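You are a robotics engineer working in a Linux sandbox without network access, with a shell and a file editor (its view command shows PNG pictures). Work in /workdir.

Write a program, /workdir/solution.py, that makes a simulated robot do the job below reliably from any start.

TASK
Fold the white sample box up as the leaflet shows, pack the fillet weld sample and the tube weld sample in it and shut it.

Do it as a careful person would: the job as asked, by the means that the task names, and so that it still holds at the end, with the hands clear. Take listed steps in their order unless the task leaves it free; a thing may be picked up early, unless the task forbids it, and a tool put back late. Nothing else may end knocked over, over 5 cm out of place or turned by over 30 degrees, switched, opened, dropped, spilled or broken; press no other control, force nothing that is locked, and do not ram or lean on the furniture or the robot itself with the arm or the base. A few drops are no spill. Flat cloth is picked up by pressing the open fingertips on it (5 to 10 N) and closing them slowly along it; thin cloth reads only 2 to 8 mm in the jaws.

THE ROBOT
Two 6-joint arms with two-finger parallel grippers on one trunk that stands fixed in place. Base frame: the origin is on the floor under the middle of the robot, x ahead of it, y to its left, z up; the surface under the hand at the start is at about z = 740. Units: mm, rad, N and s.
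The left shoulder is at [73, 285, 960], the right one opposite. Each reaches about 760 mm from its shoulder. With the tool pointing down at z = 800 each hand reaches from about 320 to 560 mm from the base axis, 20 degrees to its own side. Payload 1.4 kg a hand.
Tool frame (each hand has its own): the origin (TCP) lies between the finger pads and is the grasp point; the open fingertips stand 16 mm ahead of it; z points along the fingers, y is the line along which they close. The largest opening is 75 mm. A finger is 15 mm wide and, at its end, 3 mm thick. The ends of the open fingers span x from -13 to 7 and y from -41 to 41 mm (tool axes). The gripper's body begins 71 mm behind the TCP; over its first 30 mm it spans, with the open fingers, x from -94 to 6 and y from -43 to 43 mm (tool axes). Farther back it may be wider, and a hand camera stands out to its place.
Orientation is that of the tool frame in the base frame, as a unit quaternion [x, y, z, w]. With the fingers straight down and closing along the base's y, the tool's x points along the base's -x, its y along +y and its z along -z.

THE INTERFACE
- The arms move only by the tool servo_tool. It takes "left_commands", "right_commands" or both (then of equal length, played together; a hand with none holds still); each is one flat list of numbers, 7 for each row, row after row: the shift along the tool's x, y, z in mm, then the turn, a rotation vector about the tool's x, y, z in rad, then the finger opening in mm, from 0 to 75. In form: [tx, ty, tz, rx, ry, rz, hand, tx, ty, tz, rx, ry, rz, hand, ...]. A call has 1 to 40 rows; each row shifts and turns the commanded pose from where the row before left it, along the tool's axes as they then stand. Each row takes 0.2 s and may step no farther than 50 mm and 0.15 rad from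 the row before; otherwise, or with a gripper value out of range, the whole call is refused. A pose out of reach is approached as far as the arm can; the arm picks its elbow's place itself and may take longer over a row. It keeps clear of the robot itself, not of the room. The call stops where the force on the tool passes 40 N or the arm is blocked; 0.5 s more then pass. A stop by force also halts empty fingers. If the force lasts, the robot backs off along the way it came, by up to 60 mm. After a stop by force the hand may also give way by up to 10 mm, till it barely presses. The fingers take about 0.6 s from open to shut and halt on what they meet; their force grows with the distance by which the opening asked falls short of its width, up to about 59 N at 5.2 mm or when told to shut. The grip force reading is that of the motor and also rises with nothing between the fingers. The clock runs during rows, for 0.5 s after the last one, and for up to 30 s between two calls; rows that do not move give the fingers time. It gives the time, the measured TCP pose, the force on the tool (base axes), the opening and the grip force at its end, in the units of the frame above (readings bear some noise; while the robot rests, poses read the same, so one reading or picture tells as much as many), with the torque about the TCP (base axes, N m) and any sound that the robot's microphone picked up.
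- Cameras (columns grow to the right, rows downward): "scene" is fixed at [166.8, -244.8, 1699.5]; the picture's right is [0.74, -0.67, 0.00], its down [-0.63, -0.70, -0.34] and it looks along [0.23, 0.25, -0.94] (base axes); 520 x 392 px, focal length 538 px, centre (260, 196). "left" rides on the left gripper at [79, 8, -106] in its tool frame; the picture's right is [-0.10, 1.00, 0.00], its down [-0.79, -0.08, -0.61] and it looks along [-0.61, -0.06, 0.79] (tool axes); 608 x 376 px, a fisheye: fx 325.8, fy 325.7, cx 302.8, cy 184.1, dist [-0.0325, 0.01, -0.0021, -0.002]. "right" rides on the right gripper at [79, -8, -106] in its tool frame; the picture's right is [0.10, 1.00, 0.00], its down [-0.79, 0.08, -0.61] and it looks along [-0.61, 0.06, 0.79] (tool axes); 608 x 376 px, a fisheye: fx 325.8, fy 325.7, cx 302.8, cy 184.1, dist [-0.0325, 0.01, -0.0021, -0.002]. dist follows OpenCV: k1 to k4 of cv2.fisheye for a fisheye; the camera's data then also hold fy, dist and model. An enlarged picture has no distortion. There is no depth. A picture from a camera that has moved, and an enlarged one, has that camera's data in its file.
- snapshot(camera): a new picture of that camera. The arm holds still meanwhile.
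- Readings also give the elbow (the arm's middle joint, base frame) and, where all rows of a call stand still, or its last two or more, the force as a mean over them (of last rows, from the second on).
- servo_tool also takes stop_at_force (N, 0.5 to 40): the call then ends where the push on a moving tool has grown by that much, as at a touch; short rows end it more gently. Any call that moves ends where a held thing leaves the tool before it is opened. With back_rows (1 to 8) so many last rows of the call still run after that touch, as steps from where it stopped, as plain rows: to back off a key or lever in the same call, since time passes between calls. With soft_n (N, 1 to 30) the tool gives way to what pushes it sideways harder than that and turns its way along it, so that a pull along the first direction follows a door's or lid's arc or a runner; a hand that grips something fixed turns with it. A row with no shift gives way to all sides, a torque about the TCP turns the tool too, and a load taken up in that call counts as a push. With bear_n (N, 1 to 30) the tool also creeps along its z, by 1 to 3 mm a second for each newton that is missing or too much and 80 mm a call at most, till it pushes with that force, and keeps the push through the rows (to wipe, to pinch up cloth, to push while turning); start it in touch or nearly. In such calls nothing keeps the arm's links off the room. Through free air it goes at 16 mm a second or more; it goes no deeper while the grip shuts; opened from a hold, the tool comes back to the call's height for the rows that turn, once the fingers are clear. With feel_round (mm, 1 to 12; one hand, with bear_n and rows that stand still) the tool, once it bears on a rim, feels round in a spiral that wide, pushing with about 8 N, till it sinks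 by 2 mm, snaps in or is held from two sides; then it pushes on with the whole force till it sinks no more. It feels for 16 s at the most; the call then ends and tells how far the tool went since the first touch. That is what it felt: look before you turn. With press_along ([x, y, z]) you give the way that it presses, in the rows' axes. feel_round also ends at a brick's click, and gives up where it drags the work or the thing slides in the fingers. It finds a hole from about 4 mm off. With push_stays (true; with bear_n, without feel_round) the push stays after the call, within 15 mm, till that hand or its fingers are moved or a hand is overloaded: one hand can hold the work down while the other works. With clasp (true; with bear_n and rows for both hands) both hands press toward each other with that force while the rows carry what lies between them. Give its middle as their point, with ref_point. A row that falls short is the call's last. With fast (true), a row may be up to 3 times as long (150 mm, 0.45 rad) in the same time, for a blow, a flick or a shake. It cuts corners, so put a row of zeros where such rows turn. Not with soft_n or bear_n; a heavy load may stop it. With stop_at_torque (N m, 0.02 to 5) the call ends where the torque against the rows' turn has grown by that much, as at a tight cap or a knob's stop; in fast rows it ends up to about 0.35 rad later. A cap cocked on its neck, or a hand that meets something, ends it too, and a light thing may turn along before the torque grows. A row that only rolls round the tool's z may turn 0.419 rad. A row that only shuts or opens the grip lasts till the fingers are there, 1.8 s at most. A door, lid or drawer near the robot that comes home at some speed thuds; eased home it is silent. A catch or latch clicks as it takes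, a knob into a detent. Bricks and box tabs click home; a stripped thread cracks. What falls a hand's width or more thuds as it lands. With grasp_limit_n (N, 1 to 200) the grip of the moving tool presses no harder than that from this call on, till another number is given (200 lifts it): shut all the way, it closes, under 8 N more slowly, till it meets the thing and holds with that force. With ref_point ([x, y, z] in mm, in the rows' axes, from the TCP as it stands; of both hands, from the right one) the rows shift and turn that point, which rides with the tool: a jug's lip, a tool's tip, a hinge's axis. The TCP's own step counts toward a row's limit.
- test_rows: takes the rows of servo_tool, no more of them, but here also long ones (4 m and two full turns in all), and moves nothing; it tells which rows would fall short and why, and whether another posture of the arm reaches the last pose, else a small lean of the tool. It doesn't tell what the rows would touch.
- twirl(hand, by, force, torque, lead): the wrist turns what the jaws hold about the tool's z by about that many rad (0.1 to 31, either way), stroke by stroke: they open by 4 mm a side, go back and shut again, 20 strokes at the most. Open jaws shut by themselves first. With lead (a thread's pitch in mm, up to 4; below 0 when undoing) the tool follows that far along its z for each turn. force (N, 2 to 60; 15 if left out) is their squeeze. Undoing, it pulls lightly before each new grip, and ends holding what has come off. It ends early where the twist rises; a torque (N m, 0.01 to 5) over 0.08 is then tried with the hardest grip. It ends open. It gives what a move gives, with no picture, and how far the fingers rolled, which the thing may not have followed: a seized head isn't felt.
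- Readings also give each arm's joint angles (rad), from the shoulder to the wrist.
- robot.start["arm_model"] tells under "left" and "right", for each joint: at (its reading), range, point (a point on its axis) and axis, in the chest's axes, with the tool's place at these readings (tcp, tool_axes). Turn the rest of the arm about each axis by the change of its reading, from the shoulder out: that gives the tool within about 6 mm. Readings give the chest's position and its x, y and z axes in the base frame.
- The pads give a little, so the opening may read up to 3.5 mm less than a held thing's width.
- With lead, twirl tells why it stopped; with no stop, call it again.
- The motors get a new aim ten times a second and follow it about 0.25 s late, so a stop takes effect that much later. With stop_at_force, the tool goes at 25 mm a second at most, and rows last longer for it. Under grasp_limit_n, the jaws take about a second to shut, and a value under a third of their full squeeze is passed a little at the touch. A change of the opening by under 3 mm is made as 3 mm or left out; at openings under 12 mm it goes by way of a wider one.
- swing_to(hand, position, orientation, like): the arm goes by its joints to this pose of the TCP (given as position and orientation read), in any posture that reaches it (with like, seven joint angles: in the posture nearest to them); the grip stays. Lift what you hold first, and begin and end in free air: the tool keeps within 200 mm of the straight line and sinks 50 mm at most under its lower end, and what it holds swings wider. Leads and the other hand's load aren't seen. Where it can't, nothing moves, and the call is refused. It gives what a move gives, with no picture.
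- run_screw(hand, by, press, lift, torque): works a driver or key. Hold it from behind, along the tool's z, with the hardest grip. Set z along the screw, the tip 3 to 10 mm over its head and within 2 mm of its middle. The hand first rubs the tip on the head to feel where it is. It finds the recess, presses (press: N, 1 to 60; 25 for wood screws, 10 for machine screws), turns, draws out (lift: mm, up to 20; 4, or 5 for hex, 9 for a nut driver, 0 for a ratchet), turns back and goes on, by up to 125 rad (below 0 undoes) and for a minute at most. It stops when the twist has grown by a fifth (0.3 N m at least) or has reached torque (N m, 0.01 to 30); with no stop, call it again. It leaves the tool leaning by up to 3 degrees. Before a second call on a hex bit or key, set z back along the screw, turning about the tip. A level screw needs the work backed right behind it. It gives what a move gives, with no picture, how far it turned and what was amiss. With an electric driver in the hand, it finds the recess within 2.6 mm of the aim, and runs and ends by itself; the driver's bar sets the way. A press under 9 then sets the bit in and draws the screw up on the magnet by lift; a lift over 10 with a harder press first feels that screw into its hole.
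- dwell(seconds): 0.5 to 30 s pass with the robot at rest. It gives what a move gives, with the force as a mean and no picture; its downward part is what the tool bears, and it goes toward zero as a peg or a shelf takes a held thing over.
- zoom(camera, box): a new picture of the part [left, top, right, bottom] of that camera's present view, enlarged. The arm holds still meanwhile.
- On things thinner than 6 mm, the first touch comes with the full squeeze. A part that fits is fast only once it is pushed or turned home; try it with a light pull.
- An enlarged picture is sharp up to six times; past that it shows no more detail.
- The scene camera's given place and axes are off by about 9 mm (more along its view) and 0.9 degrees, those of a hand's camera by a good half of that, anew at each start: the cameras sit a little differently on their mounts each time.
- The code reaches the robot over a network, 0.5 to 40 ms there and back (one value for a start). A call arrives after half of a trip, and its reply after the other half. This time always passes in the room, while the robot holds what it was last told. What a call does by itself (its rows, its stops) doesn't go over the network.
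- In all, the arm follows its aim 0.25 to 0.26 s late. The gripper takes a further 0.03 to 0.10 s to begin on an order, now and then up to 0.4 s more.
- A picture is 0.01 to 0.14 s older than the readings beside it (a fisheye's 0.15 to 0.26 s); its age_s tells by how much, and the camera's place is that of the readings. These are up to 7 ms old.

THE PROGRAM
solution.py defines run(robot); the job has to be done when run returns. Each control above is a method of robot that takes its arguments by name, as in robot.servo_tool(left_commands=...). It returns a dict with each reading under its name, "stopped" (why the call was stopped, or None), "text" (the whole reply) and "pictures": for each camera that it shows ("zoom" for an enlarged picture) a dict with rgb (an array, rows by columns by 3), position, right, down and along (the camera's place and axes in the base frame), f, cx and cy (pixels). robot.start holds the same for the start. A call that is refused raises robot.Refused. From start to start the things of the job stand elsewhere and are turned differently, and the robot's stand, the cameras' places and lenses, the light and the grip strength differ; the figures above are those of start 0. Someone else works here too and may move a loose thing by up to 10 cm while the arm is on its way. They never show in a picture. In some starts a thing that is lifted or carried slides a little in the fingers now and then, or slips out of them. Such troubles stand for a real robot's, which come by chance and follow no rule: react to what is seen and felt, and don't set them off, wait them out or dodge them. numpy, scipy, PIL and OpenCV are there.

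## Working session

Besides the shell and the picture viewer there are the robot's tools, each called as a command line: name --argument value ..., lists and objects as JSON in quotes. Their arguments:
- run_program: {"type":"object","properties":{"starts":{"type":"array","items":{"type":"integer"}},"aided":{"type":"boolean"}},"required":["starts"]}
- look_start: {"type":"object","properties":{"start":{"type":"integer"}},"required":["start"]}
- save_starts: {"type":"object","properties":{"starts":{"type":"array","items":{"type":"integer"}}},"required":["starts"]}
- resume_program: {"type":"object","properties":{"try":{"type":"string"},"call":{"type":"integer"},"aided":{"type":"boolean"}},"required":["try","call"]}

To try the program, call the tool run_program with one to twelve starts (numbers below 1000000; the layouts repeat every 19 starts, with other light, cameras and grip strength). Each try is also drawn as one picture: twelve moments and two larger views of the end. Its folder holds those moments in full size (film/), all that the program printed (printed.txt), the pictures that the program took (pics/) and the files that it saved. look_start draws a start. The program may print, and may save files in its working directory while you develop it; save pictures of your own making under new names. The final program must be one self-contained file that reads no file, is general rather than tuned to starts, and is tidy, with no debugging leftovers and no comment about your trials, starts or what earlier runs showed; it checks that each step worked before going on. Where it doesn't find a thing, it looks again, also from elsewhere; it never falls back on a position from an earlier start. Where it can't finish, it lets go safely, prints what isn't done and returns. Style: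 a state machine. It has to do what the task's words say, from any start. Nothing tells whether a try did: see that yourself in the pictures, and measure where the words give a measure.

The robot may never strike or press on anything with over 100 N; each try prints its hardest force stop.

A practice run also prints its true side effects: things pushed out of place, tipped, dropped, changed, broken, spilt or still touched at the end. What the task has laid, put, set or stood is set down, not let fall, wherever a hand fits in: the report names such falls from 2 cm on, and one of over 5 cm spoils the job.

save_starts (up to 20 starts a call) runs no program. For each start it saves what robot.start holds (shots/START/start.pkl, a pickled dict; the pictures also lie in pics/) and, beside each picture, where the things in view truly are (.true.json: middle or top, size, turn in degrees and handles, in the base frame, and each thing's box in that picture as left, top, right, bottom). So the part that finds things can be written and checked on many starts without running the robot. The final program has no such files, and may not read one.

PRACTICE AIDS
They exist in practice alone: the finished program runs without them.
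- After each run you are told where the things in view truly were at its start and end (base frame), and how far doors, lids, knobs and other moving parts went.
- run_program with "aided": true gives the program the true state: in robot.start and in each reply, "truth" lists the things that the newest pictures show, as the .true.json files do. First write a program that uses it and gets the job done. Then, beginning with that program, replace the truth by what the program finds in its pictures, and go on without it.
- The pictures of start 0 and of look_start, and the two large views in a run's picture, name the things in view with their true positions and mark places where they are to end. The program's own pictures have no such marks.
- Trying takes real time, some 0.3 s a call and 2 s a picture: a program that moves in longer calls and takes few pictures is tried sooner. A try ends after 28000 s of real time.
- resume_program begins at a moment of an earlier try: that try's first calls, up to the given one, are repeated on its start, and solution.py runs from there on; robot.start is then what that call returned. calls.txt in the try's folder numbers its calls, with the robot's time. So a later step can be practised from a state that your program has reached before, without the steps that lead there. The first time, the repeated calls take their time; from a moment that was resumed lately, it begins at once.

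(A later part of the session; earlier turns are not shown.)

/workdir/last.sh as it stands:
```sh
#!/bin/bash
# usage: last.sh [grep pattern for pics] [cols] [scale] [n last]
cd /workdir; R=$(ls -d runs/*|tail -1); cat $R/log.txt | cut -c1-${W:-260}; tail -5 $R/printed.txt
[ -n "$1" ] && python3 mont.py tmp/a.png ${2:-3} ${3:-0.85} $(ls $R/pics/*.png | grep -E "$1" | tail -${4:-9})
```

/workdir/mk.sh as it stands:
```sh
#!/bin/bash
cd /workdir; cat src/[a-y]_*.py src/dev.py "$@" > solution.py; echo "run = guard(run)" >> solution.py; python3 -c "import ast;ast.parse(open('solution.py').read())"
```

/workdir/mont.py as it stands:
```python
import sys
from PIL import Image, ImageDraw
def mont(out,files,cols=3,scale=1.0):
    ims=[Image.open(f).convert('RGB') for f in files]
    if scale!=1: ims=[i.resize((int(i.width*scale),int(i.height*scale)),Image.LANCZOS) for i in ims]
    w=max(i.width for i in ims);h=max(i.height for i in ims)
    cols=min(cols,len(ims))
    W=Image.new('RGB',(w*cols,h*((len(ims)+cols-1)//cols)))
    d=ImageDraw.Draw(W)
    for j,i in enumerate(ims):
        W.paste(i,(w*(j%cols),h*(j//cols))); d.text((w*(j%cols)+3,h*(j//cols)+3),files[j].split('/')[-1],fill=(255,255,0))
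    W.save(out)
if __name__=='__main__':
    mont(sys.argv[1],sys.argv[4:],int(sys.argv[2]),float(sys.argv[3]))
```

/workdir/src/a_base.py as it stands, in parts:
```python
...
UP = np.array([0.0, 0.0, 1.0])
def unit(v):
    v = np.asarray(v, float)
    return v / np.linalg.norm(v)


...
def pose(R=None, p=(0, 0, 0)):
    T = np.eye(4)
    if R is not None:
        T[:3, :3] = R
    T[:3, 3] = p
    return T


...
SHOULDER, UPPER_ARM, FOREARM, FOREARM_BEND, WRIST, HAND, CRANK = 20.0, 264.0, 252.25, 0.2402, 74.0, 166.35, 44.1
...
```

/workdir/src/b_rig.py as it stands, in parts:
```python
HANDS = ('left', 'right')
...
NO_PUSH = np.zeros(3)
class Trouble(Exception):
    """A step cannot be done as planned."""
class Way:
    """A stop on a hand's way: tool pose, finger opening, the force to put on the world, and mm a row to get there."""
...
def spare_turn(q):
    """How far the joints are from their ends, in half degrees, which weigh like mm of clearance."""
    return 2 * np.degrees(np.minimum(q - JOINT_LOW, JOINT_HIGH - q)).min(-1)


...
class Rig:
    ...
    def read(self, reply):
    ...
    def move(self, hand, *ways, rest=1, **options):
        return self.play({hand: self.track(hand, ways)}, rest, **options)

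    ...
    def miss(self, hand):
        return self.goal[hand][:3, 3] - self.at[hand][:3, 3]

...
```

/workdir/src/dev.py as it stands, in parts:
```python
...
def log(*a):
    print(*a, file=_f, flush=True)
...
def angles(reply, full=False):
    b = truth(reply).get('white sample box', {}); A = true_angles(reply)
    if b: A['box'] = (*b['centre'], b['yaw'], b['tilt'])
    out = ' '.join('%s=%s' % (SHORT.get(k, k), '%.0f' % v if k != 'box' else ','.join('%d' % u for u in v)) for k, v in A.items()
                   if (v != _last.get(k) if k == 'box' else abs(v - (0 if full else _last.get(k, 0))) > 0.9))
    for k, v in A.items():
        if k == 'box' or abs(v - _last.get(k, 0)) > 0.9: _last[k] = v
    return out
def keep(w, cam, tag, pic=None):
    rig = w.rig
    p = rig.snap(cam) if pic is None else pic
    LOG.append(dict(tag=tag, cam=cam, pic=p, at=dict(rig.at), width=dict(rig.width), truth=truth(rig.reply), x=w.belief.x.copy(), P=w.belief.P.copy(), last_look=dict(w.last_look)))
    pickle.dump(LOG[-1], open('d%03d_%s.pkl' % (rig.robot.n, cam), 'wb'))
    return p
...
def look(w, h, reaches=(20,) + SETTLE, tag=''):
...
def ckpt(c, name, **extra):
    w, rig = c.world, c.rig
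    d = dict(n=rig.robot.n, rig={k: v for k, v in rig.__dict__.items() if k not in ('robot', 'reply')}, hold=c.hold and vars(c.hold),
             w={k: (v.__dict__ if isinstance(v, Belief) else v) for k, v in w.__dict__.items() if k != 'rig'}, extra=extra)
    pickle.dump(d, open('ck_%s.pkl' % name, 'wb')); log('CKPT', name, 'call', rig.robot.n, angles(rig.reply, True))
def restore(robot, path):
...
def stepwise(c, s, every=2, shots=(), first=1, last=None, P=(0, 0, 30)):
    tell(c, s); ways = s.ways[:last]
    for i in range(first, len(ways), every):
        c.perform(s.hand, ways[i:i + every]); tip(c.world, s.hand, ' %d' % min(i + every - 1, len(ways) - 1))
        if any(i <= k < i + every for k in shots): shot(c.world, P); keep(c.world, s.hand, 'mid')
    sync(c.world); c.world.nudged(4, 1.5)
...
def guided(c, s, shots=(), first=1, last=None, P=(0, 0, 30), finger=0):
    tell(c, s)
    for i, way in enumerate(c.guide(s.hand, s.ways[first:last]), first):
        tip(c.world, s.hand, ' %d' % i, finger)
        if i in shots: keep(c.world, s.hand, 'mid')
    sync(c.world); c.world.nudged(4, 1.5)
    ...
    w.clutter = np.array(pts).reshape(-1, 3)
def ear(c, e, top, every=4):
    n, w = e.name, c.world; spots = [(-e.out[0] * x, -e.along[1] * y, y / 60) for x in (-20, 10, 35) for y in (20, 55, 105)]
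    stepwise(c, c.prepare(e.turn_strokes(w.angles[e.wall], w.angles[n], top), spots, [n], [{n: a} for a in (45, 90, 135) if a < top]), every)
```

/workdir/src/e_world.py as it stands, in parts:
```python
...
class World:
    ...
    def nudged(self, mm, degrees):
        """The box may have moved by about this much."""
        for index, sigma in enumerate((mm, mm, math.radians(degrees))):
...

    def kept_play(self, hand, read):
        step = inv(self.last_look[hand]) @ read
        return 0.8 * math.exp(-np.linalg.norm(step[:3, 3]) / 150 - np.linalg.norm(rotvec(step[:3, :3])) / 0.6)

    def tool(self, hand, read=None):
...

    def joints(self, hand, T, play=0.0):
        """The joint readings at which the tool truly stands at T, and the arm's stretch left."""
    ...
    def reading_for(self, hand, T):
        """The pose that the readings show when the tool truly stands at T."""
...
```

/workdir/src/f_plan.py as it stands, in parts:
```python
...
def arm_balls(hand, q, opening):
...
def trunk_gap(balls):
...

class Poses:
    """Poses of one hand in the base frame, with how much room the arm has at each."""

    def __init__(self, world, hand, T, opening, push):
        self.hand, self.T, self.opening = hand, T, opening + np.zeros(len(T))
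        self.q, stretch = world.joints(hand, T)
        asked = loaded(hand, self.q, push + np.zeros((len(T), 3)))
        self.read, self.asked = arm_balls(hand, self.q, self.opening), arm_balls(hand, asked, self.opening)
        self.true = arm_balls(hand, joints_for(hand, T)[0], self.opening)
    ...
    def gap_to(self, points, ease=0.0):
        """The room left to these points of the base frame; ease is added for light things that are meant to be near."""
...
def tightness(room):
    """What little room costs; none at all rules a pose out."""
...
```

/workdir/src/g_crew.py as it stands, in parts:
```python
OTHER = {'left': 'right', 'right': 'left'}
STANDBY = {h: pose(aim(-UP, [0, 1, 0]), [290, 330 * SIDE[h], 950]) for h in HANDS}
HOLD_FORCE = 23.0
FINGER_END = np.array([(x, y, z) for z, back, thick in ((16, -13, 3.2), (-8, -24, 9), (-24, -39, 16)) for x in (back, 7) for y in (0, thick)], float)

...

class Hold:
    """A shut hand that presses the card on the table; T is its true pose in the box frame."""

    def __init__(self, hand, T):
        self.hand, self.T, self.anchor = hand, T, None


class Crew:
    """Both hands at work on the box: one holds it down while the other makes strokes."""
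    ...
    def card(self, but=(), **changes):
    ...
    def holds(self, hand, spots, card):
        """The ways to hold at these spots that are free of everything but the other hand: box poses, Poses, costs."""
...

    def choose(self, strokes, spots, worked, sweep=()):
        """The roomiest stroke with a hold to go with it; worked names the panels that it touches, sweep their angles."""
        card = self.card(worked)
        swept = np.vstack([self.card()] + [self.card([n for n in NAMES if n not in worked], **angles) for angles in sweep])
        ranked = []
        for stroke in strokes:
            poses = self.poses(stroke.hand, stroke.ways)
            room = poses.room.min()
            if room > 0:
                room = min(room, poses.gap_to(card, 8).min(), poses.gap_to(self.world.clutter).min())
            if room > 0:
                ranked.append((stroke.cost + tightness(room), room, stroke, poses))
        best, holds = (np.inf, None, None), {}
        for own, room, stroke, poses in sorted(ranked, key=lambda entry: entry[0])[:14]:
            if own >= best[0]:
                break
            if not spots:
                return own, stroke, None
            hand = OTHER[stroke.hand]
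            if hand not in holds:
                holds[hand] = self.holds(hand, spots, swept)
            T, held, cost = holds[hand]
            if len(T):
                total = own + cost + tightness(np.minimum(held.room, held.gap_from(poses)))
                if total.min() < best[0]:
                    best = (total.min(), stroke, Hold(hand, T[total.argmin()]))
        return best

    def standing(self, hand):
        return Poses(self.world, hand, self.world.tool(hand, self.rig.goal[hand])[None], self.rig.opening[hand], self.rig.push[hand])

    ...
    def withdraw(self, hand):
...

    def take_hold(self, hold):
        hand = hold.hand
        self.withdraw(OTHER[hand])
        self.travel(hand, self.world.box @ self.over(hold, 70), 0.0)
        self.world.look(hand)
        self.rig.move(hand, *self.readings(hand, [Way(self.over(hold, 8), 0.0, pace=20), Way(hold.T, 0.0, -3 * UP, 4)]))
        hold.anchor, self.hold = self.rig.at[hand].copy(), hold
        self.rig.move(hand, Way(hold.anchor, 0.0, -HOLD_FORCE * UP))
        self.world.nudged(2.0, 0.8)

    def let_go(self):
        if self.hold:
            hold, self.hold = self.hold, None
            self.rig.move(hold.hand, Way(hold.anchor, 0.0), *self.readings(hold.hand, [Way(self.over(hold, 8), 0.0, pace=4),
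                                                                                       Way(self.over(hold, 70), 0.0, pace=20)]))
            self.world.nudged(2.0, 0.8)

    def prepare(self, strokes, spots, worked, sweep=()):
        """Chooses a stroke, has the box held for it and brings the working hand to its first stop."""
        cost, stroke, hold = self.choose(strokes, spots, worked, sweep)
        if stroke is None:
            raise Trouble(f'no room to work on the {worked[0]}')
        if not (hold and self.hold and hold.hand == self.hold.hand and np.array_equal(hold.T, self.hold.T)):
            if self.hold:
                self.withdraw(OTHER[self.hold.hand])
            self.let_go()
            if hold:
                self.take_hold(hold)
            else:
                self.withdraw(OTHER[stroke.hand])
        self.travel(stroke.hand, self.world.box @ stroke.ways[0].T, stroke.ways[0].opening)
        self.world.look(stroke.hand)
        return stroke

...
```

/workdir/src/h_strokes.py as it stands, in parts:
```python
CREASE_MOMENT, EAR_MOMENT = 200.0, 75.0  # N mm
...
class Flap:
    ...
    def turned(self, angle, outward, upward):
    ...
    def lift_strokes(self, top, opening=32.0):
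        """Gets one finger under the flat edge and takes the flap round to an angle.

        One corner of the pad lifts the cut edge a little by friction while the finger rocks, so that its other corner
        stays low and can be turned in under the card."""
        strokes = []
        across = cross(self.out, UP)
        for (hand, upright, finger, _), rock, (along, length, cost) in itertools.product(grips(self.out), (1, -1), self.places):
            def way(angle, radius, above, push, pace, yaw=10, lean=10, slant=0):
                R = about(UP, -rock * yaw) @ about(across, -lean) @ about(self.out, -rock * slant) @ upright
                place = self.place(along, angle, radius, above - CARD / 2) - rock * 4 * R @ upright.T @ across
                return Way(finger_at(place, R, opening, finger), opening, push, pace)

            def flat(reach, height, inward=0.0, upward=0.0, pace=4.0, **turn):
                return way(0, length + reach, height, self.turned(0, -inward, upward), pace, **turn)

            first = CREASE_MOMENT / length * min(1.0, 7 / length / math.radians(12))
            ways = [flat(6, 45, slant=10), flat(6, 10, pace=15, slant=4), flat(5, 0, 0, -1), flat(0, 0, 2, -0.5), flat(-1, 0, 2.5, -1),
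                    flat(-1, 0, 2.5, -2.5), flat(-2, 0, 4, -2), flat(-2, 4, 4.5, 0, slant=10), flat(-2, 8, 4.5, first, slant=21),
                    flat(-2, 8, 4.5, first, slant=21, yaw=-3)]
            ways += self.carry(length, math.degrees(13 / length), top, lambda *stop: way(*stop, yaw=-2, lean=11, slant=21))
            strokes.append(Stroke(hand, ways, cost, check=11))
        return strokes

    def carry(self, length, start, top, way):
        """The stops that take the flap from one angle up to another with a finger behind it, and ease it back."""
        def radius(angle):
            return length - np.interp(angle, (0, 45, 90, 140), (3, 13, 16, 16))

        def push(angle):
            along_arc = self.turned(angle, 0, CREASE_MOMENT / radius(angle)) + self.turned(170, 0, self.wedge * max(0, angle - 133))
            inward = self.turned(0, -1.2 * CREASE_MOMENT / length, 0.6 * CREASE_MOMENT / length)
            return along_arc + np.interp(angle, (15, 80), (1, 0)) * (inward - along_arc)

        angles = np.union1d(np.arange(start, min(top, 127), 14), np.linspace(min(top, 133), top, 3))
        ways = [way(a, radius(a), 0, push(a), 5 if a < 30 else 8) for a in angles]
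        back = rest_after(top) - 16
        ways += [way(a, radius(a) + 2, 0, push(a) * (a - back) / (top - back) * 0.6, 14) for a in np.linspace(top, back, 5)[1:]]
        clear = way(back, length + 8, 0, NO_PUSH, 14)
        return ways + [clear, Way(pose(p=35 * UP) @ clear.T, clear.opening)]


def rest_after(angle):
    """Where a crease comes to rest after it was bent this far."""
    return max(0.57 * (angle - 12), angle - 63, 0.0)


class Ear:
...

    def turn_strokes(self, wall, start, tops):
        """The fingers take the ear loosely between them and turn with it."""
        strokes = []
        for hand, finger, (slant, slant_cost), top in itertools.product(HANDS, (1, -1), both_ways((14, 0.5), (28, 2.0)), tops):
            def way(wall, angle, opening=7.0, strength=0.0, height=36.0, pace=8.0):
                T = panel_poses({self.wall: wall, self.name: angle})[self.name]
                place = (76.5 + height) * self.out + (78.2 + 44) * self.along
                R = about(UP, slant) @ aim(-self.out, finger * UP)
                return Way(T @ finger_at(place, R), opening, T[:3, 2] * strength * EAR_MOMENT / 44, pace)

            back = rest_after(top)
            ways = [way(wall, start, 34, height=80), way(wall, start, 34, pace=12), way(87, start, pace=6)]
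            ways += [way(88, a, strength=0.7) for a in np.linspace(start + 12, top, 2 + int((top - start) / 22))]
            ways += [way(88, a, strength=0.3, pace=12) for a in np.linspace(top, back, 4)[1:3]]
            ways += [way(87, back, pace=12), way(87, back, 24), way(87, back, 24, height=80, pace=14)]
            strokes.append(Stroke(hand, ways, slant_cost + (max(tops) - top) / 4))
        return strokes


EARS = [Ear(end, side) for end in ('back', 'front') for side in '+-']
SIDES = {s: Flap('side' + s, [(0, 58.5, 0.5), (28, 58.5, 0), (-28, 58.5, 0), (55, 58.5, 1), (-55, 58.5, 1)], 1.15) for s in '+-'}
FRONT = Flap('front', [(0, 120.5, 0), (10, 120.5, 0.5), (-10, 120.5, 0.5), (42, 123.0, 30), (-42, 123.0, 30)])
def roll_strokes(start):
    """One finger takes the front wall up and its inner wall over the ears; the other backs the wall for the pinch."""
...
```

```bash
cd /workdir
python3 - <<'EOF'
p='src/g_crew.py'; s=open(p).read()
s=s.replace('''class Hold:''','''class Job:
    """Strokes that would each do a move, spots (x, y, cost) to hold the box at, the panels touched and angles passed."""

    def __init__(self, strokes, spots, worked, sweep=()):
        self.strokes, self.spots, self.worked, self.sweep = strokes, spots, worked, sweep


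class Hold:''')
s=s.replace('''    def choose(self, strokes, spots, worked, sweep=()):
        """The roomiest stroke with a hold to go with it; worked names the panels that it touches, sweep their angles."""
''','''    def choose(self, job):
        """The cost of the roomiest stroke for a job, the stroke, and a hold to go with it."""
        strokes, spots, worked, sweep = job.strokes, job.spots, job.worked, job.sweep
''')
s=s.replace('''    def standing(self, hand):''','''    def better_place(self, job, to_beat):
        """The shift of the box over the table that makes most room for a job, or None if none beats a cost."""
        world, B = self.world, self.world.box
        shifts = SHIFTS[world.free_for(SHIFTS)]
        own = np.full(len(shifts), np.inf)
        for stroke in job.strokes:
            ways = stroke.ways[::3]
            T = np.tile(B @ np.array([w.T for w in ways]), (len(shifts), 1, 1))
            T[:, :3, 3] += np.repeat(shifts, len(ways), 0)
            own = np.minimum(own, stroke.cost + tightness(arm_room(world, stroke.hand, T).reshape(len(shifts), -1).min(1)))
        effort = DRAG_COST + np.linalg.norm(shifts, axis=1) / 30
        best, home, tried = (to_beat, None), world.belief.x[:2].copy(), NO_PUSH[None] + 1e6
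        for k in np.argsort(own + effort):
            if own[k] + effort[k] + 6 >= best[0] or len(tried) > 24:
                break
            if np.linalg.norm(tried - shifts[k], axis=1).min() > 30:
                tried = np.vstack([tried, shifts[k]])
                world.belief.x[:2] = home + shifts[k, :2]
                best = min(best, (self.choose(job)[0] + effort[k], shifts[k]), key=lambda entry: entry[0])
        world.belief.x[:2] = home
        return best[1]

    def drag(self, shift):
        """Slides the box over the table under one hand's fingertips."""
        world, best = self.world, (np.inf, None)
        self.release()
        for hand in HANDS:
            T, poses, cost = self.holds(hand, DRAG_SPOTS, self.card())
            for part in (0.5, 1.0):
                later = Poses(world, hand, pose(p=part * shift) @ poses.T, 0.0, -DRAG_FORCE * UP + TABLE_GRIP * DRAG_FORCE * unit(shift))
                poses.room = np.minimum.reduce([poses.room, later.room, later.gap_to(world.clutter)])
            total = cost + tightness(poses.room)
            if len(T) and total.min() < best[0]:
                best = (total.min(), Hold(hand, T[total.argmin()]))
        hold = best[1]
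        if hold is None:
            if np.linalg.norm(shift) < 50:
                raise Trouble('no hand can slide the box')
            return self.drag(shift / 2)
        self.take_hold(hold, DRAG_FORCE)
        hand, start = hold.hand, world.tool(hold.hand)[:3, 3]
        way = world.reading_for(hand, pose(p=shift) @ world.tool(hand))
        pull = DRAG_FORCE * (TABLE_GRIP * unit(shift) - UP)
        self.rig.move(hand, Way(hold.anchor, 0.0, pull), Way(way, 0.0, pull, 12), rest=2)
        hold.anchor = self.rig.at[hand].copy()
        world.belief.x[:2] += (world.tool(hand)[:3, 3] - start)[:2]
        world.nudged(4.0, 2.0)
        self.let_go()
        world.look(hand)

    def release(self):
        if self.hold:
            self.withdraw(OTHER[self.hold.hand])
            self.let_go()

    def standing(self, hand):''')
s=s.replace('def take_hold(self, hold):','def take_hold(self, hold, force=HOLD_FORCE):').replace("self.rig.move(hand, Way(hold.anchor, 0.0, -HOLD_FORCE * UP))","self.rig.move(hand, Way(hold.anchor, 0.0, -force * UP))")
a=s.index('    def prepare(self'); b=s.index('        if not (hold and self.hold')
s=s[:a]+'''    def prepare(self, job):
        """Chooses a stroke, has the box placed and held for it and brings the working hand to its first stop."""
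        cost, stroke, hold = self.choose(job)
        for _ in range(4):
            shift = self.better_place(job, cost) if cost > EASY else None
            if shift is None:
                break
            self.drag(shift)
            cost, stroke, hold = self.choose(job)
        if stroke is None:
            raise Trouble(f'no room to work on the {job.worked[0]}')
'''+s[b:]
s=s.replace('''            if self.hold:
                self.withdraw(OTHER[self.hold.hand])
            self.let_go()
            if hold:''','''            self.release()
            if hold:''')
s=s.replace('''HOLD_FORCE = 23.0
''','''HOLD_FORCE, DRAG_FORCE, TABLE_GRIP = 23.0, 8.0, 0.42
EASY, DRAG_COST = 20.0, 7.0
SHIFTS = np.array([(x, y, 0.0) for x in range(-225, 226, 25) for y in range(-350, 351, 35) if x or y])
DRAG_SPOTS = [(0, 0, 0), (30, 40, 0.5), (-30, 40, 0.5), (30, -40, 0.5), (-30, -40, 0.5)]
''')
open(p,'w').write(s)
p='src/f_plan.py'; s=open(p).read()
s=s.replace('''class Poses:''','''def arm_room(world, hand, T):
    """A quick measure of the room that an arm has at poses, by its reach, its joints' ends and the trunk."""
    q, stretch = world.joints(hand, T)
    room = np.minimum.reduce([4 * stretch, np.degrees(q[:, 2] - FOREARM_BEND) - 5, spare_turn(q)])
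    near = (room > 0) & (T[:, 0, 3] < 360)
    room[near] = np.minimum(room[near], trunk_gap(arm_balls(hand, q[near], 30.0)) - 3)
    return room


class Poses:''')
open(p,'w').write(s)
p='src/e_world.py'; s=open(p).read()
s=s.replace('''    def kept_play(self''','''    def free_for(self, shifts):
        centre = self.belief.x[:2] + shifts[:, :2]
        return (centre[:, 0] > 280) & (centre[:, 0] < 470) & (centre[:, 1] > -20) & (centre[:, 1] < 200)

    def kept_play(self''')
open(p,'w').write(s)
p='src/h_strokes.py'; s=open(p).read()
s=s.replace('''    def turn_strokes(self, wall, start, tops):''','''    def job(self, wall, start, tops):
        spots = [(x, y, abs(y) / 120) for x in (-30, 30) for y in (-170, -50, 0, 50, 180)]
        return Job(self.turn_strokes(wall, start, tops), spots, [self.name, self.wall], [{self.name: a} for a in (45, 90, 135)])

    def turn_strokes(self, wall, start, tops):''')
open(p,'w').write(s)
p='src/dev.py'; s=open(p).read()
s=s[:s.index('def ear(c, e, top')]+'''def ear(c, e, tops, every=4):
    w = c.world
    stepwise(c, c.prepare(e.job(w.angles[e.wall], w.angles[e.name], tops)), every)
_drag = Crew.drag
def _d(self, shift):
    log('DRAG', shift); _drag(self, shift); log('  ->', angles(self.rig.reply))
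Crew.drag = _d
'''
open(p,'w').write(s)
EOF
cat > exp9.py <<'EOF'


def run(robot):
    c, w, rig = restore(robot, '017/cal')
    w.clutter = np.array([[x + dx, y + dy, 760] for x, y in ((317, -239), (452, -250)) for dx in (-30, 0, 30) for dy in (-30, 0, 30)], float)
    for s, sg in (('+', 1), ('-', -1)):
        F = SIDES[s]; spots = [(-sg * x, y, abs(y) / 40) for x in (5, 35) for y in (-60, -30, 0, 30, 60)]
        st = c.prepare(Job(F.lift_strokes(153), spots, F.panels, F.sweep(152))); n = len(st.ways) - 6
        stepwise(c, st, 6, last=n - 2); stepwise(c, st, 1, first=n - 2, last=n); stepwise(c, st, 6, first=n)
        ckpt(c, 'side' + s)
    for e in EARS:
        ear(c, e, (154, 130, 110), 5)
        if w.angles[e.name] < 80: ear(c, e, (154,), 5)
        ckpt(c, e.name.replace(' ', ''))
EOF
./mk.sh exp9.py
```

```text
(no output)
```

resume_program --try "017_start1" --call 16 --aided true

```text
start 1: the program ran to its end; ended at 208 s after 69 calls; force stops 0; side effects: sample box is still touched; picture: runs/037_start1/film.png
truly, at the start (base frame, mm): white sample box middle [375.0, 14.0, 741.0], turned 35.0 degrees; fillet weld sample middle [452.0, -250.0, 749.0], turned 143.0 degrees; white sample box inside top [374.0, 16.0, 743.0], turned 35.0 degrees; tube weld sample middle [317.0, -239.0, 751.0], turned -115.0 degrees; white sample box left back ear middle [227.0, 41.0, 741.0], turned to 0.0 degrees (shut 90.0, open 0.0); white sample box back wall middle [311.0, 105.0, 741.0], turned to -0.0 degrees (shut 90.0, open 0.0); white sample box left side middle [289.0, -47.0, 741.0], turned to -0.0 degrees (shut 90.0, open 0.0); white sample box left lid wing middle [171.0, 139.0, 741.0], turned to 0.0 degrees (shut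 90.0, open 0.0); white sample box lid middle [249.0, 191.0, 741.0], turned to 0.0 degrees (shut 90.0, open 0.0); white sample box right back ear middle [398.0, 163.0, 741.0], turned to 0.0 degrees (shut 90.0, open 0.0); white sample box left front ear middle [351.0, -134.0, 741.0], turned to -0.0 degrees (shut 90.0, open 0.0); white sample box right side middle [461.0, 76.0, 741.0], turned to -0.0 degrees (shut 90.0, open 0.0); white sample box front wall middle [439.0, -76.0, 741.0], turned to -0.0 degrees (shut 90.0, open 0.0); white sample box right lid wing middle [324.0, 248.0, 741.0], turned to 0.0 degrees (shut 90.0, open 0.0); white sample box wall top middle [458.0, -102.0, 741.0], turned to -0.0 degrees (shut 90.0, open 0.0); white sample box inner wall middle [476.0, -128.0, 741.0], turned to -0.0 degrees (shut 90.0, open 0.0)
truly, at the end (base frame, mm): white sample box middle [345.0, 157.0, 741.0], turned 51.0 degrees; fillet weld sample middle [452.0, -250.0, 749.0], turned 143.0 degrees; white sample box inside top [343.0, 158.0, 743.0], turned 51.0 degrees; tube weld sample middle [317.0, -239.0, 751.0], turned -115.0 degrees; white sample box right back ear middle [311.0, 252.0, 774.0], turned to 73.3 degrees (shut 90.0, open 0.0); white sample box front wall middle [430.0, 86.0, 742.0], turned to 0.0 degrees (shut 90.0, open 0.0); white sample box left side middle [278.0, 76.0, 745.0], turned to 7.6 degrees (shut 90.0, open 0.0); white sample box left front ear middle [361.0, 7.0, 745.0], turned to 0.1 degrees (shut 90.0, open 0.0); white sample box wall top middle [455.0, 66.0, 742.0], turned to 0.0 degrees (shut 90.0, open 0.0); white sample box right side middle [396.0, 219.0, 770.0], turned to 82.3 degrees (shut 90.0, open 0.0); white sample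 box back wall middle [259.0, 227.0, 741.0], turned to 0.0 degrees (shut 90.0, open 0.0); white sample box inner wall middle [480.0, 46.0, 742.0], turned to -0.0 degrees (shut 90.0, open 0.0); white sample box right front ear middle [485.0, 167.0, 768.0], turned to -36.2 degrees (shut 90.0, open 0.0); white sample box left back ear middle [195.0, 144.0, 745.0], turned to 0.1 degrees (shut 90.0, open 0.0); white sample box lid middle [178.0, 294.0, 742.0], turned to -0.0 degrees (shut 90.0, open 0.0); white sample box right lid wing middle [235.0, 369.0, 742.0], turned to 0.0 degrees (shut 90.0, open 0.0)
truly, parts that move: white sample box left back ear turns from 90 (shut) to 0 (open) degrees: 0 at the start, 0 to 0.1 on the way, 0.1 at the end; white sample box back wall turns from 90 (shut) to 0 (open) degrees: -0 at the start, -0 to 0.1 on the way, 0 at the end; white sample box left side turns from 90 (shut) to 0 (open) degrees: -0 at the start, -0 to 23.7 on the way, 7.6 at the end; white sample box left lid wing turns from 90 (shut) to 0 (open) degrees: 0 at the start, 0 to 0 on the way, 0 at the end; white sample box lid turns from 90 (shut) to 0 (open) degrees: 0 at the start, -0.1 to 0 on the way, -0 at the end; white sample box right back ear turns from 90 (shut) to 0 (open) degrees: 0 at the start, -64 to 115.6 on the way, 73.3 at the end; white sample box left front ear turns from 90 (shut) to 0 (open) degrees: -0 at the start, -0 to 0.1 on the way, 0.1 at the end; white sample box right side turns from 90 (shut) to 0 (open) degrees: -0 at the start, -0 to 158 on the way, 82.3 at the end
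```

```bash
cd /workdir && W=150 ./last.sh | grep -v "  look"
```

```text
stroke left z[ -2   0 -10] x[ 2 10  0] hold [-35. -30.] z[  3   2 -10] felt [ -0.  -0. -22.]
 6 l tip [117.7  32.4   4.9] w 32 miss [ 0  2 -2] felt [-4  1 -1] | box=375,14,741,35,0
 12 l tip [106.8  31.3  34.3] w 32 miss [-10   0  -2] felt [-5 -1 -1] | S+=32 box=372,14,741,37,0
 18 l tip [34.5 28.8 41. ] w 32 miss [ 3  2 -2] felt [-3  1 -1] | S+=128
 19 l tip [31.6 28.9 38.2] w 32 miss [ 1  2 -3] felt [-3  0 -3] | S+=133
stroke left z[ -2   0 -10] x[ 2 10  0] hold [-35. -30.] z[  3   2 -10] felt [  2.   1. -21.]
 20 l tip [24.8 31.6 30. ] w 32 miss [3 0 0] felt [ -4   1 -14] | S+=143 be+=-17 fe+=-17
 21 l tip [17.  35.8 16.5] w 32 miss [ 6 -4  7] felt [ -5   2 -21] | S+=158 be+=-64 fe+=-64
stroke left z[ -2   0 -10] x[ 2 10  0] hold [-35. -30.] z[  3   2 -10] felt [  3.   2. -21.]
 27 l tip [ 80.1  32.8 102. ] w 32 miss [ 0 -2  0] felt [0 0 0] | S+=88 be+=-37 fe+=-37
CKPT side+ call 29 S+=88 be+=-37 fe+=-37
stroke right z[  2   0 -10] x[ 2 10  0] hold [35. 60.] z[ -2  -3 -10] felt [ -1.   1. -20.]
 6 r tip [-118.8   -8.7    5.4] w 32 miss [ 1  2 -3] felt [ 5  1 -6] | box=372,15,741,37,0
 12 r tip [-110.9   -4.9   27.7] w 32 miss [14  2  4] felt [5 1 3] | S-=24 box=373,15,741,38,0
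 18 r tip [-93.8  -7.9  21.7] w 33 miss [54  5 16] felt [10  2 -3] | box=385,26,741,43,0
 19 r tip [-96.   -8.3  13.7] w 33 miss [61  5 20] felt [10  2 -3] | S-=16
stroke right z[  2   0 -10] x[ 2 10  0] hold [35. 60.] z[ -2  -3 -10] felt [ -3.  -1. -21.]
 20 r tip [-73.7 -13.    4.1] w 32 miss [44  9 25] felt [  8   1 -10] | S-=-0 box=386,27,741,44,0
 21 r tip [-73.9 -12.7   2.2] w 32 miss [49  9 20] felt [  7   1 -24] | 
stroke right z[  2   0 -10] x[ 2 10  0] hold [35. 60.] z[ -2  -3 -10] felt [ -4.  -3. -21.]
 27 r tip [-79.3  -3.9 103.7] w 32 miss [-1  1 -2] felt [0 0 1] | S-=7
CKPT side- call 45 S+=87 S-=7 be+=-37 fe+=-37
stroke left z[  1   2 -10] x[6 8 2] hold [-30.   0.] z[  3   2 -10] felt [ -0.  -1. -21.]
 5 l tip [ 65.4 120.3  38. ] w 6 miss [2 1 0] felt [-1  0 -1] | S+=91 be+=14
 10 l tip [40.4 60.  39.2] w 6 miss [-4  3  0] felt [ 0 -1 -1] | S+=88 be+=110
 15 l tip [38.1 94.8 40.4] w 24 miss [ 0  0 -1] felt [ 0  0 -1] | S+=84 be+=62
 16 l tip [42.  94.4 84.4] w 24 miss [-2  1 -1] felt [-1  0 -2] | 
DRAG [  0. 105.   0.]
  -> box=384,105,742,49,0
DRAG [-50.  70.   0.]
  RESEED, share 0.43
  -> box=345,157,742,50,0
stroke left z[-5  2 -9] x[-8  4  5] hold [-30. -50.] z[  0   0 -10] felt [ -0.  -0. -22.]
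 5 l tip [32.6 62.  46.7] w 7 miss [ 3  4 -7] felt [ 1 -1 -2] | S+=82 be+=106 box=345,157,741,50,0
 10 l tip [37.4 56.6 48.1] w 6 miss [-1  5 -9] felt [-1 -1 -5] | be+=116 fe+=-36 box=345,157,741,51,0
 13 l tip [38.4 77.3 85.6] w 24 miss [-2  0 -2] felt [-1  0 -2] | be+=73
CKPT backear+ call 85 S+=82 S-=8 be+=73 fe+=-36
    try: f(robot)
         ~^^^^^^^
  File "solution.py", line 1538, in run
    ear(c, e, (154, 130, 110), 5)
    ~~~^^^^^^^^^^^^^^^^^^^^^^^^^^
  File "solution.py", line 1522, in ear
    stepwise(c, c.prepare(e.job(w.angles[e.wall], w.angles[e.name], tops)), every)
                ~~~~~~~~~^^^^^^^^^^^^^^^^^^^^^^^^^^^^^^^^^^^^^^^^^^^^^^^^^
  File "solution.py", line 1195, in prepare
    raise Trouble(f'no room to work on the {job.worked[0]}')
<run_path>.Trouble: no room to work on the back ear-
```

```bash
cd /workdir
python3 - <<'EOF'
p='src/h_strokes.py'; s=open(p).read()
a=s.index('    def carry(self'); b=s.index('def rest_after')
s=s[:a]+'''    def carry(self, length, start, top, way):
        """The stops that take the flap from one angle up to another with a finger behind it, and ease it back.

        The edge sticks to the pad at first, so the finger follows its arc till the flap is steep."""
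        def stop(angle, strength, pace):
            radius, under = length - np.interp(angle, (45, 95), (2, 15)), np.interp(angle, (45, 95), (4, 0))
            turn, squeeze = CREASE_MOMENT / radius, CREASE_MOMENT / length * np.interp(angle, (15, 65), (1.0, 0))
            push = self.turned(angle, -squeeze, turn) + self.turned(170, 0, self.wedge * max(0, angle - 133))
            return way(angle, radius - under * math.sin(math.radians(angle)), -under * math.cos(math.radians(angle)), strength * push, pace)

        angles = np.union1d(np.arange(start, min(top, 127), 14), np.linspace(min(top, 133), top, 3))
        back = rest_after(top) - 16
        ways = [stop(a, 1.0, 5 if a < 50 else 8) for a in angles]
        ways += [stop(a, 0.6 * (a - back) / (top - back), 14) for a in np.linspace(top, back, 5)[1:]]
        clear = way(back, length + 8, 0, NO_PUSH, 14)
        return ways + [clear, Way(pose(p=35 * UP) @ clear.T, clear.opening)]


'''+s[b:]
s=s.replace("self.carry(length, math.degrees(13 / length), top","self.carry(length, math.degrees(17 / length), top").replace("[self.name, self.wall], [{self.name","[self.name], [{self.name")
open(p,'w').write(s)
p='src/g_crew.py'; s=open(p).read()
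s=s.replace('''        self.rig.move(hand, Way(hold.anchor, 0.0, pull), Way(way, 0.0, pull, 12), rest=2)
''','''        self.rig.move(hand, Way(hold.anchor, 0.0, pull), Way(way, 0.0, pull, 12), rest=2)
        lack = np.clip(self.rig.miss(hand) @ unit(shift), 0, 30)
        self.rig.move(hand, Way(way, 0.0, pull + 0.12 * lack * unit(shift)), rest=3)
''')
open(p,'w').write(s)
EOF
cat > exp9.py <<'EOF'


def run(robot):
    c, w, rig = restore(robot, '037/side+')
    for s, sg in (('-', -1),):
        F = SIDES[s]; spots = [(-sg * x, y, abs(y) / 40) for x in (5, 35) for y in (-60, -30, 0, 30, 60)]
        st = c.prepare(Job(F.lift_strokes(153), spots, F.panels, F.sweep(152))); n = len(st.ways) - 6
        stepwise(c, st, 3, last=n); stepwise(c, st, 6, first=n)
        ckpt(c, 'side' + s)
    for e in EARS:
        ear(c, e, (154, 130, 110), 6)
        if w.angles[e.name] < 80: ear(c, e, (154,), 4)
        ckpt(c, e.name.replace(' ', ''))
EOF
./mk.sh exp9.py
```

```text
(no output)
```

resume_program --try "037_start1" --call 29 --aided true

```text
start 1: the program ran to its end; ended at 449 s after 144 calls; force stops 0; side effects: sample box lid is still touched; picture: runs/038_start1/film.png
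truly, at the start (base frame, mm): white sample box middle [375.0, 14.0, 741.0], turned 35.0 degrees; fillet weld sample middle [452.0, -250.0, 749.0], turned 143.0 degrees; white sample box inside top [374.0, 16.0, 743.0], turned 35.0 degrees; tube weld sample middle [317.0, -239.0, 751.0], turned -115.0 degrees; white sample box left back ear middle [227.0, 41.0, 741.0], turned to 0.0 degrees (shut 90.0, open 0.0); white sample box back wall middle [311.0, 105.0, 741.0], turned to -0.0 degrees (shut 90.0, open 0.0); white sample box left side middle [289.0, -47.0, 741.0], turned to -0.0 degrees (shut 90.0, open 0.0); white sample box left lid wing middle [171.0, 139.0, 741.0], turned to 0.0 degrees (shut 90.0, open 0.0); white sample box lid middle [249.0, 191.0, 741.0], turned to 0.0 degrees (shut 90.0, open 0.0); white sample box right back ear middle [398.0, 163.0, 741.0], turned to 0.0 degrees (shut 90.0, open 0.0); white sample box left front ear middle [351.0, -134.0, 741.0], turned to -0.0 degrees (shut 90.0, open 0.0); white sample box right side middle [461.0, 76.0, 741.0], turned to -0.0 degrees (shut 90.0, open 0.0); white sample box front wall middle [439.0, -76.0, 741.0], turned to -0.0 degrees (shut 90.0, open 0.0); white sample box right lid wing middle [324.0, 248.0, 741.0], turned to 0.0 degrees (shut 90.0, open 0.0); white sample box wall top middle [458.0, -102.0, 741.0], turned to -0.0 degrees (shut 90.0, open 0.0); white sample box inner wall middle [476.0, -128.0, 741.0], turned to -0.0 degrees (shut 90.0, open 0.0)
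truly, at the end (base frame, mm): white sample box middle [295.0, 16.0, 742.0], turned 35.0 degrees; fillet weld sample middle [452.0, -250.0, 749.0], turned 143.0 degrees; white sample box inside top [294.0, 17.0, 743.0], turned 35.0 degrees; tube weld sample middle [317.0, -239.0, 751.0], turned -115.0 degrees; white sample box lid middle [169.0, 192.0, 741.0], turned to 0.8 degrees (shut 90.0, open 0.0); white sample box left front ear middle [299.0, -86.0, 776.0], turned to 75.8 degrees (shut 90.0, open 0.0); white sample box right lid wing middle [244.0, 249.0, 742.0], turned to 0.1 degrees (shut 90.0, open 0.0); white sample box back wall middle [231.0, 106.0, 742.0], turned to -1.0 degrees (shut 90.0, open 0.0); white sample box right back ear middle [288.0, 114.0, 775.0], turned to 77.8 degrees (shut 90.0, open 0.0); white sample box front wall middle [359.0, -75.0, 742.0], turned to 0.6 degrees (shut 90.0, open 0.0); white sample box right front ear middle [385.0, -22.0, 774.0], turned to 80.9 degrees (shut 90.0, open 0.0); white sample box left side middle [227.0, -33.0, 770.0], turned to 76.7 degrees (shut 90.0, open 0.0); white sample box wall top middle [378.0, -101.0, 742.0], turned to 0.0 degrees (shut 90.0, open 0.0); white sample box left back ear middle [201.0, 52.0, 777.0], turned to 77.9 degrees (shut 90.0, open 0.0); white sample box left lid wing middle [91.0, 140.0, 742.0], turned to 0.0 degrees (shut 90.0, open 0.0); white sample box inner wall middle [396.0, -127.0, 742.0], turned to 0.0 degrees (shut 90.0, open 0.0)
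truly, parts that move: white sample box left back ear turns from 90 (shut) to 0 (open) degrees: 0 at the start, -46.4 to 151.9 on the way, 77.9 at the end; white sample box back wall turns from 90 (shut) to 0 (open) degrees: -0 at the start, -1.1 to 0.9 on the way, -1 at the end; white sample box left side turns from 90 (shut) to 0 (open) degrees: -0 at the start, -0 to 152.1 on the way, 76.7 at the end; white sample box left lid wing turns from 90 (shut) to 0 (open) degrees: 0 at the start, 0 to 0 on the way, 0 at the end; white sample box lid turns from 90 (shut) to 0 (open) degrees: 0 at the start, -0.2 to 0.9 on the way, 0.8 at the end; white sample box right back ear turns from 90 (shut) to 0 (open) degrees: 0 at the start, -64 to 147.9 on the way, 77.8 at the end; white sample box left front ear turns from 90 (shut) to 0 (open) degrees: -0 at the start, -42.7 to 128.3 on the way, 75.8 at the end; white sample box right side turns from 90 (shut) to 0 (open) degrees: -0 at the start, -0 to 158 on the way, 82 at the end
```

```bash
cd /workdir && W=150 ./last.sh | grep -v "  look"
```

```text
stroke right z[  2   0 -10] x[ 2 10  0] hold [35. 60.] z[ -2  -3 -10] felt [ -1.   1. -21.]
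 3 r tip [-120.    -8.3    5.2] w 32 miss [ 0  2 -2] felt [ 3  1 -5] | S+=88 be+=-37 fe+=-37 box=372,14,741,37,0
 6 r tip [-118.8   -8.2    5.4] w 32 miss [ 1  2 -3] felt [ 6  1 -7] | 
 9 r tip [-117.2   -4.5    9.5] w 32 miss [0 2 0] felt [4 0 3] | S-=6
 12 r tip [-108.6   -5.5   34.2] w 32 miss [7 2 3] felt [4 0 3] | S-=30 box=374,15,742,38,0
 15 r tip [-94.9  -5.3  45.6] w 33 miss [29  2  2] felt [10  3 -4] | S-=50 box=374,15,741,38,0
 18 r tip [-35.6  -3.6  34.5] w 32 miss [4 0 1] felt [ 4  0 -3] | S-=132
 20 r tip [-28.9  -5.6  20.8] w 32 miss [6 2 3] felt [  7   0 -26] | S-=152 be-=-46 fe-=-43
stroke right z[  2   0 -10] x[ 2 10  0] hold [35. 60.] z[ -2  -3 -10] felt [ -4.  -2. -20.]
 26 r tip [-80.6  -3.3 102.9] w 32 miss [ 0  0 -1] felt [0 0 1] | S-=84 be-=-22 fe-=-20
CKPT side- call 46 S+=87 S-=84 be+=-37 be-=-22 fe+=-37 fe-=-20
stroke left z[ -1   0 -10] x[6 8 0] hold [ 30. -50.] z[  3   2 -10] felt [ -0.  -1. -21.]
 6 l tip [ 51.3 114.2  37.3] w 6 miss [2 1 1] felt [0 0 1] | S+=89 be+=33
 12 l tip [38.  60.7 40.6] w 6 miss [-2  3 -2] felt [ 0 -1 -2] | S+=84 be+=110
 16 l tip [42.  94.5 82.7] w 24 miss [-2  1  1] felt [ 0  0 -1] | be+=63
DRAG [  0. 140.   0.]
  RESEED, share 0.10
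  -> box=376,119,742,44,0
DRAG [-50.  70.   0.]
  -> box=335,172,742,45,0
stroke left z[ -3   1 -10] x[-8  4  3] hold [-30. -50.] z[  0   0 -10] felt [  0.  -0. -21.]
 4 l tip [34.8 74.9 38.5] w 7 miss [-1  3  0] felt [ 0 -1  0] | S+=86 be+=94 box=335,172,741,45,0
 8 l tip [58.6 36.2 39.8] w 6 miss [ 0  2 -2] felt [1 1 1] | S+=82 be+=148 box=334,172,741,45,0
 12 l tip [34.2 77.2 38.5] w 24 miss [0 0 1] felt [0 0 0] | be+=82
 13 l tip [37.6 76.6 83.4] w 24 miss [-1  1  0] felt [ 0  0 -1] | be+=78
CKPT backear+ call 88 S+=82 S-=83 be+=78 be-=-22 fe+=-37 fe-=-20
DRAG [ 100. -105.    0.]
  RESEED, share 0.38
  -> S-=82 box=416,88,742,46,0
stroke right z[-1  4 -9] x[ 4 -8 -5] hold [ 30. 180.] z[ -3   0 -10] felt [ -0.  -0. -23.]
 6 r tip [-44.4 106.2  39.4] w 7 miss [ 0  0 -1] felt [ 0 -1  1] | S-=88 be-=44
 12 r tip [-37.6  77.7  37.7] w 7 miss [4 2 1] felt [ 1  0 -1] | S-=83 be-=85
 15 r tip [-41.1  94.9  82.3] w 24 miss [1 0 1] felt [0 0 1] | be-=62
stroke right z[  3   1 -10] x[-8 -5 -3] hold [ 30. 180.] z[ -3   0 -10] felt [ -0.  -0. -24.]
 4 r tip [-34.4  74.5  40.6] w 7 miss [ 1  4 -2] felt [ 0 -1  0] | be-=89
 8 r tip [-65.8  35.7  36. ] w 7 miss [7 3 2] felt [-1  0  1] | S-=77 be-=152 box=416,88,743,46,1
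 12 r tip [-37.   76.9  39.5] w 24 miss [2 0 0] felt [0 0 0] | be-=82 B=-1 box=416,88,742,46,0
 13 r tip [-38.   76.7  83.4] w 24 miss [1 1 0] felt [0 0 0] | be-=78
CKPT backear- call 114 S+=82 S-=78 be+=78 be-=78 fe+=-37 fe-=-20 B=-1
DRAG [-125.  -70.    0.]
  RESEED, share 0.08
  -> B=-0 box=328,40,742,39,0
DRAG [-25. -35.   0.]
  -> box=311,15,742,36,0
DRAG [-25.   0.   0.]
  -> box=294,15,742,35,0
  RESEED, share 0.34
stroke left z[  1  -2 -10] x[-6  8 -2] hold [-30.  50.] z[  0   0 -10] felt [  0.  -0. -22.]
 6 l tip [  52.3 -112.6   34.6] w 6 miss [ 1 -2  4] felt [-1  0  1] | S+=88 fe+=32 box=294,15,741,35,0
 12 l tip [ 36.3 -88.8  37.9] w 6 miss [-1 -1  1] felt [0 0 0] | S+=83 fe+=73
 15 l tip [  44.3 -102.9   81.1] w 24 miss [0 0 2] felt [0 1 2] | fe+=51
  RESEED, share 0.43
  RESEED, share 0.49
stroke right z[  1   2 -10] x[-8 -6 -2] hold [ 30. 180.] z[ -3   0 -10] felt [ -1.  -1. -25.]
 4 r tip [ 31.3 -81.3  39.6] w 8 miss [ 3 -4 -1] felt [0 0 0] | S+=84 fe+=81 box=294,15,742,35,0
 8 r tip [ 60.3 -35.3  38.2] w 7 miss [-2 -3  0] felt [1 0 0] | S+=83 S-=79 fe+=152 box=295,16,742,35,0
 12 r tip [ 31.7 -77.6  38.9] w 24 miss [3 0 1] felt [0 0 1] | S+=82 fe+=82
 13 r tip [ 36.1 -77.8  82.7] w 24 miss [1 0 1] felt [0 0 1] | 
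CKPT frontear+ call 163 S+=82 be+=78 be-=78 fe+=81 fe-=-20
stroke right z[  1   0 -10] x[3 9 0] hold [ 30. 180.] z[ -3   0 -10] felt [ -0.  -1. -24.]
 6 r tip [ -40.5 -105.3   39.1] w 7 miss [-2  1  0] felt [0 1 0] | S-=90 fe-=48
 12 r tip [-48.  -49.2  38. ] w 7 miss [2 1 1] felt [0 1 0] | S-=78 fe-=126
 16 r tip [-37.  -78.3  83.8] w 24 miss [0 1 0] felt [0 0 0] | fe-=72
  RESEED, share 0.50
stroke right z[  1   0 -10] x[-9  3  0] hold [ 30. 180.] z[ -3   0 -10] felt [ -0.  -1. -24.]
 4 r tip [-35.3 -65.5  38.8] w 7 miss [ 1 -4  0] felt [0 0 0] | fe-=100
 8 r tip [-47.3 -46.5  38.4] w 7 miss [ 2 -2  0] felt [0 0 0] | S-=77 fe-=128 B=-1
 12 r tip [-37.6 -78.1  84.7] w 24 miss [ 1  1 -1] felt [0 0 0] | fe-=76
CKPT frontear- call 173 S-=77 be+=78 be-=78 fe+=81 fe-=76 B=-1
```

```bash
cd /workdir
sed -i 's/radius, under = length - np.interp(angle, (45, 95), (2, 15)), np.interp(angle, (45, 95), (4, 0))/radius, under = length - np.interp(angle, (65, 115), (2, 15)), np.interp(angle, (65, 115), (4, 0))/' src/h_strokes.py
cat > exp9.py <<'EOF'


def run(robot):
    c, w, rig = restore(robot, '038/frontear-')
    spots = [(x, y, 0) for x in (-25, 0, 25) for y in (-30, 10, 45)]
    stepwise(c, c.prepare(Job(FRONT.lift_strokes(80), spots, FRONT.panels, FRONT.sweep(80))), 5)
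    ckpt(c, 'front')
    s = c.prepare(Job(roll_strokes(w.angles['front']), [(x, y, y / 100) for x in (-35, 0, 35) for y in (15, 35, 55)], FRONT.panels + ['front ear+', 'front ear-'], [{'front': 90}, {'front': 90, 'top': 90}]))
    ckpt(c, 'preroll')
    guided(c, s, shots=(5, 8, 10, 12, 14, 16, 19), finger=np.sign(s.ways[0].T[1, 1]))
    ckpt(c, 'roll'); keep(w, s.hand, '')
EOF
./mk.sh exp9.py
```

```text
(no output)
```

resume_program --try "038_start1" --call 173 --aided true

```text
start 1: the program ran to its end; ended at 613 s after 56 calls; force stops 0; side effects: sample box is still touched; picture: runs/039_start1/film.png
truly, at the start (base frame, mm): white sample box middle [375.0, 14.0, 741.0], turned 35.0 degrees; fillet weld sample middle [452.0, -250.0, 749.0], turned 143.0 degrees; white sample box inside top [374.0, 16.0, 743.0], turned 35.0 degrees; tube weld sample middle [317.0, -239.0, 751.0], turned -115.0 degrees; white sample box left back ear middle [227.0, 41.0, 741.0], turned to 0.0 degrees (shut 90.0, open 0.0); white sample box back wall middle [311.0, 105.0, 741.0], turned to -0.0 degrees (shut 90.0, open 0.0); white sample box left side middle [289.0, -47.0, 741.0], turned to -0.0 degrees (shut 90.0, open 0.0); white sample box left lid wing middle [171.0, 139.0, 741.0], turned to 0.0 degrees (shut 90.0, open 0.0); white sample box lid middle [249.0, 191.0, 741.0], turned to 0.0 degrees (shut 90.0, open 0.0); white sample box right back ear middle [398.0, 163.0, 741.0], turned to 0.0 degrees (shut 90.0, open 0.0); white sample box left front ear middle [351.0, -134.0, 741.0], turned to -0.0 degrees (shut 90.0, open 0.0); white sample box right side middle [461.0, 76.0, 741.0], turned to -0.0 degrees (shut 90.0, open 0.0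); white sample box front wall middle [439.0, -76.0, 741.0], turned to -0.0 degrees (shut 90.0, open 0.0); white sample box right lid wing middle [324.0, 248.0, 741.0], turned to 0.0 degrees (shut 90.0, open 0.0); white sample box wall top middle [458.0, -102.0, 741.0], turned to -0.0 degrees (shut 90.0, open 0.0); white sample box inner wall middle [476.0, -128.0, 741.0], turned to -0.0 degrees (shut 90.0, open 0.0)
truly, at the end (base frame, mm): white sample box middle [330.0, -7.0, 741.0], turned 36.0 degrees; fillet weld sample middle [458.0, -185.0, 749.0], turned 144.0 degrees; white sample box inside top [329.0, -6.0, 743.0], turned 36.0 degrees; tube weld sample middle [317.0, -239.0, 751.0], turned -115.0 degrees; white sample box right back ear middle [322.0, 92.0, 775.0], turned to 77.7 degrees (shut 90.0, open 0.0); white sample box right side middle [395.0, 40.0, 770.0], turned to 81.0 degrees (shut 90.0, open 0.0); white sample box back wall middle [264.0, 82.0, 741.0], turned to 0.0 degrees (shut 90.0, open 0.0); white sample box right front ear middle [421.0, -43.0, 775.0], turned to 80.9 degrees (shut 90.0, open 0.0); white sample box left back ear middle [235.0, 28.0, 777.0], turned to 77.8 degrees (shut 90.0, open 0.0); white sample box wall top middle [410.0, -117.0, 770.0], turned to 0.6 degrees (shut 90.0, open 0.0); white sample box front wall middle [393.0, -94.0, 755.0], turned to 27.1 degrees (shut 90.0, open 0.0); white sample box left front ear middle [335.0, -110.0, 777.0], turned to 75.5 degrees (shut 90.0, open 0.0); white sample box inner wall middle [427.0, -140.0, 785.0], turned to 0.8 degrees (shut 90.0, open 0.0); white sample box left side middle [262.0, -57.0, 770.0], turned to 75.5 degrees (shut 90.0, open 0.0); white sample box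 lid middle [202.0, 167.0, 742.0], turned to -0.0 degrees (shut 90.0, open 0.0); white sample box right lid wing middle [276.0, 226.0, 742.0], turned to 0.1 degrees (shut 90.0, open 0.0)
truly, parts that move: white sample box left back ear turns from 90 (shut) to 0 (open) degrees: 0 at the start, -46.4 to 151.9 on the way, 77.8 at the end; white sample box back wall turns from 90 (shut) to 0 (open) degrees: -0 at the start, -1.1 to 0.9 on the way, 0 at the end; white sample box left side turns from 90 (shut) to 0 (open) degrees: -0 at the start, -0 to 152.1 on the way, 75.5 at the end; white sample box left lid wing turns from 90 (shut) to 0 (open) degrees: 0 at the start, 0 to 0 on the way, 0 at the end; white sample box lid turns from 90 (shut) to 0 (open) degrees: 0 at the start, -0.2 to 0.9 on the way, -0 at the end; white sample box right back ear turns from 90 (shut) to 0 (open) degrees: 0 at the start, -37.2 to 147.9 on the way, 77.7 at the end; white sample box left front ear turns from 90 (shut) to 0 (open) degrees: -0 at the start, -42.7 to 128.3 on the way, 75.5 at the end; white sample box right side turns from 90 (shut) to 0 (open) degrees: -0 at the start, -0 to 88.9 on the way, 81 at the end
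```

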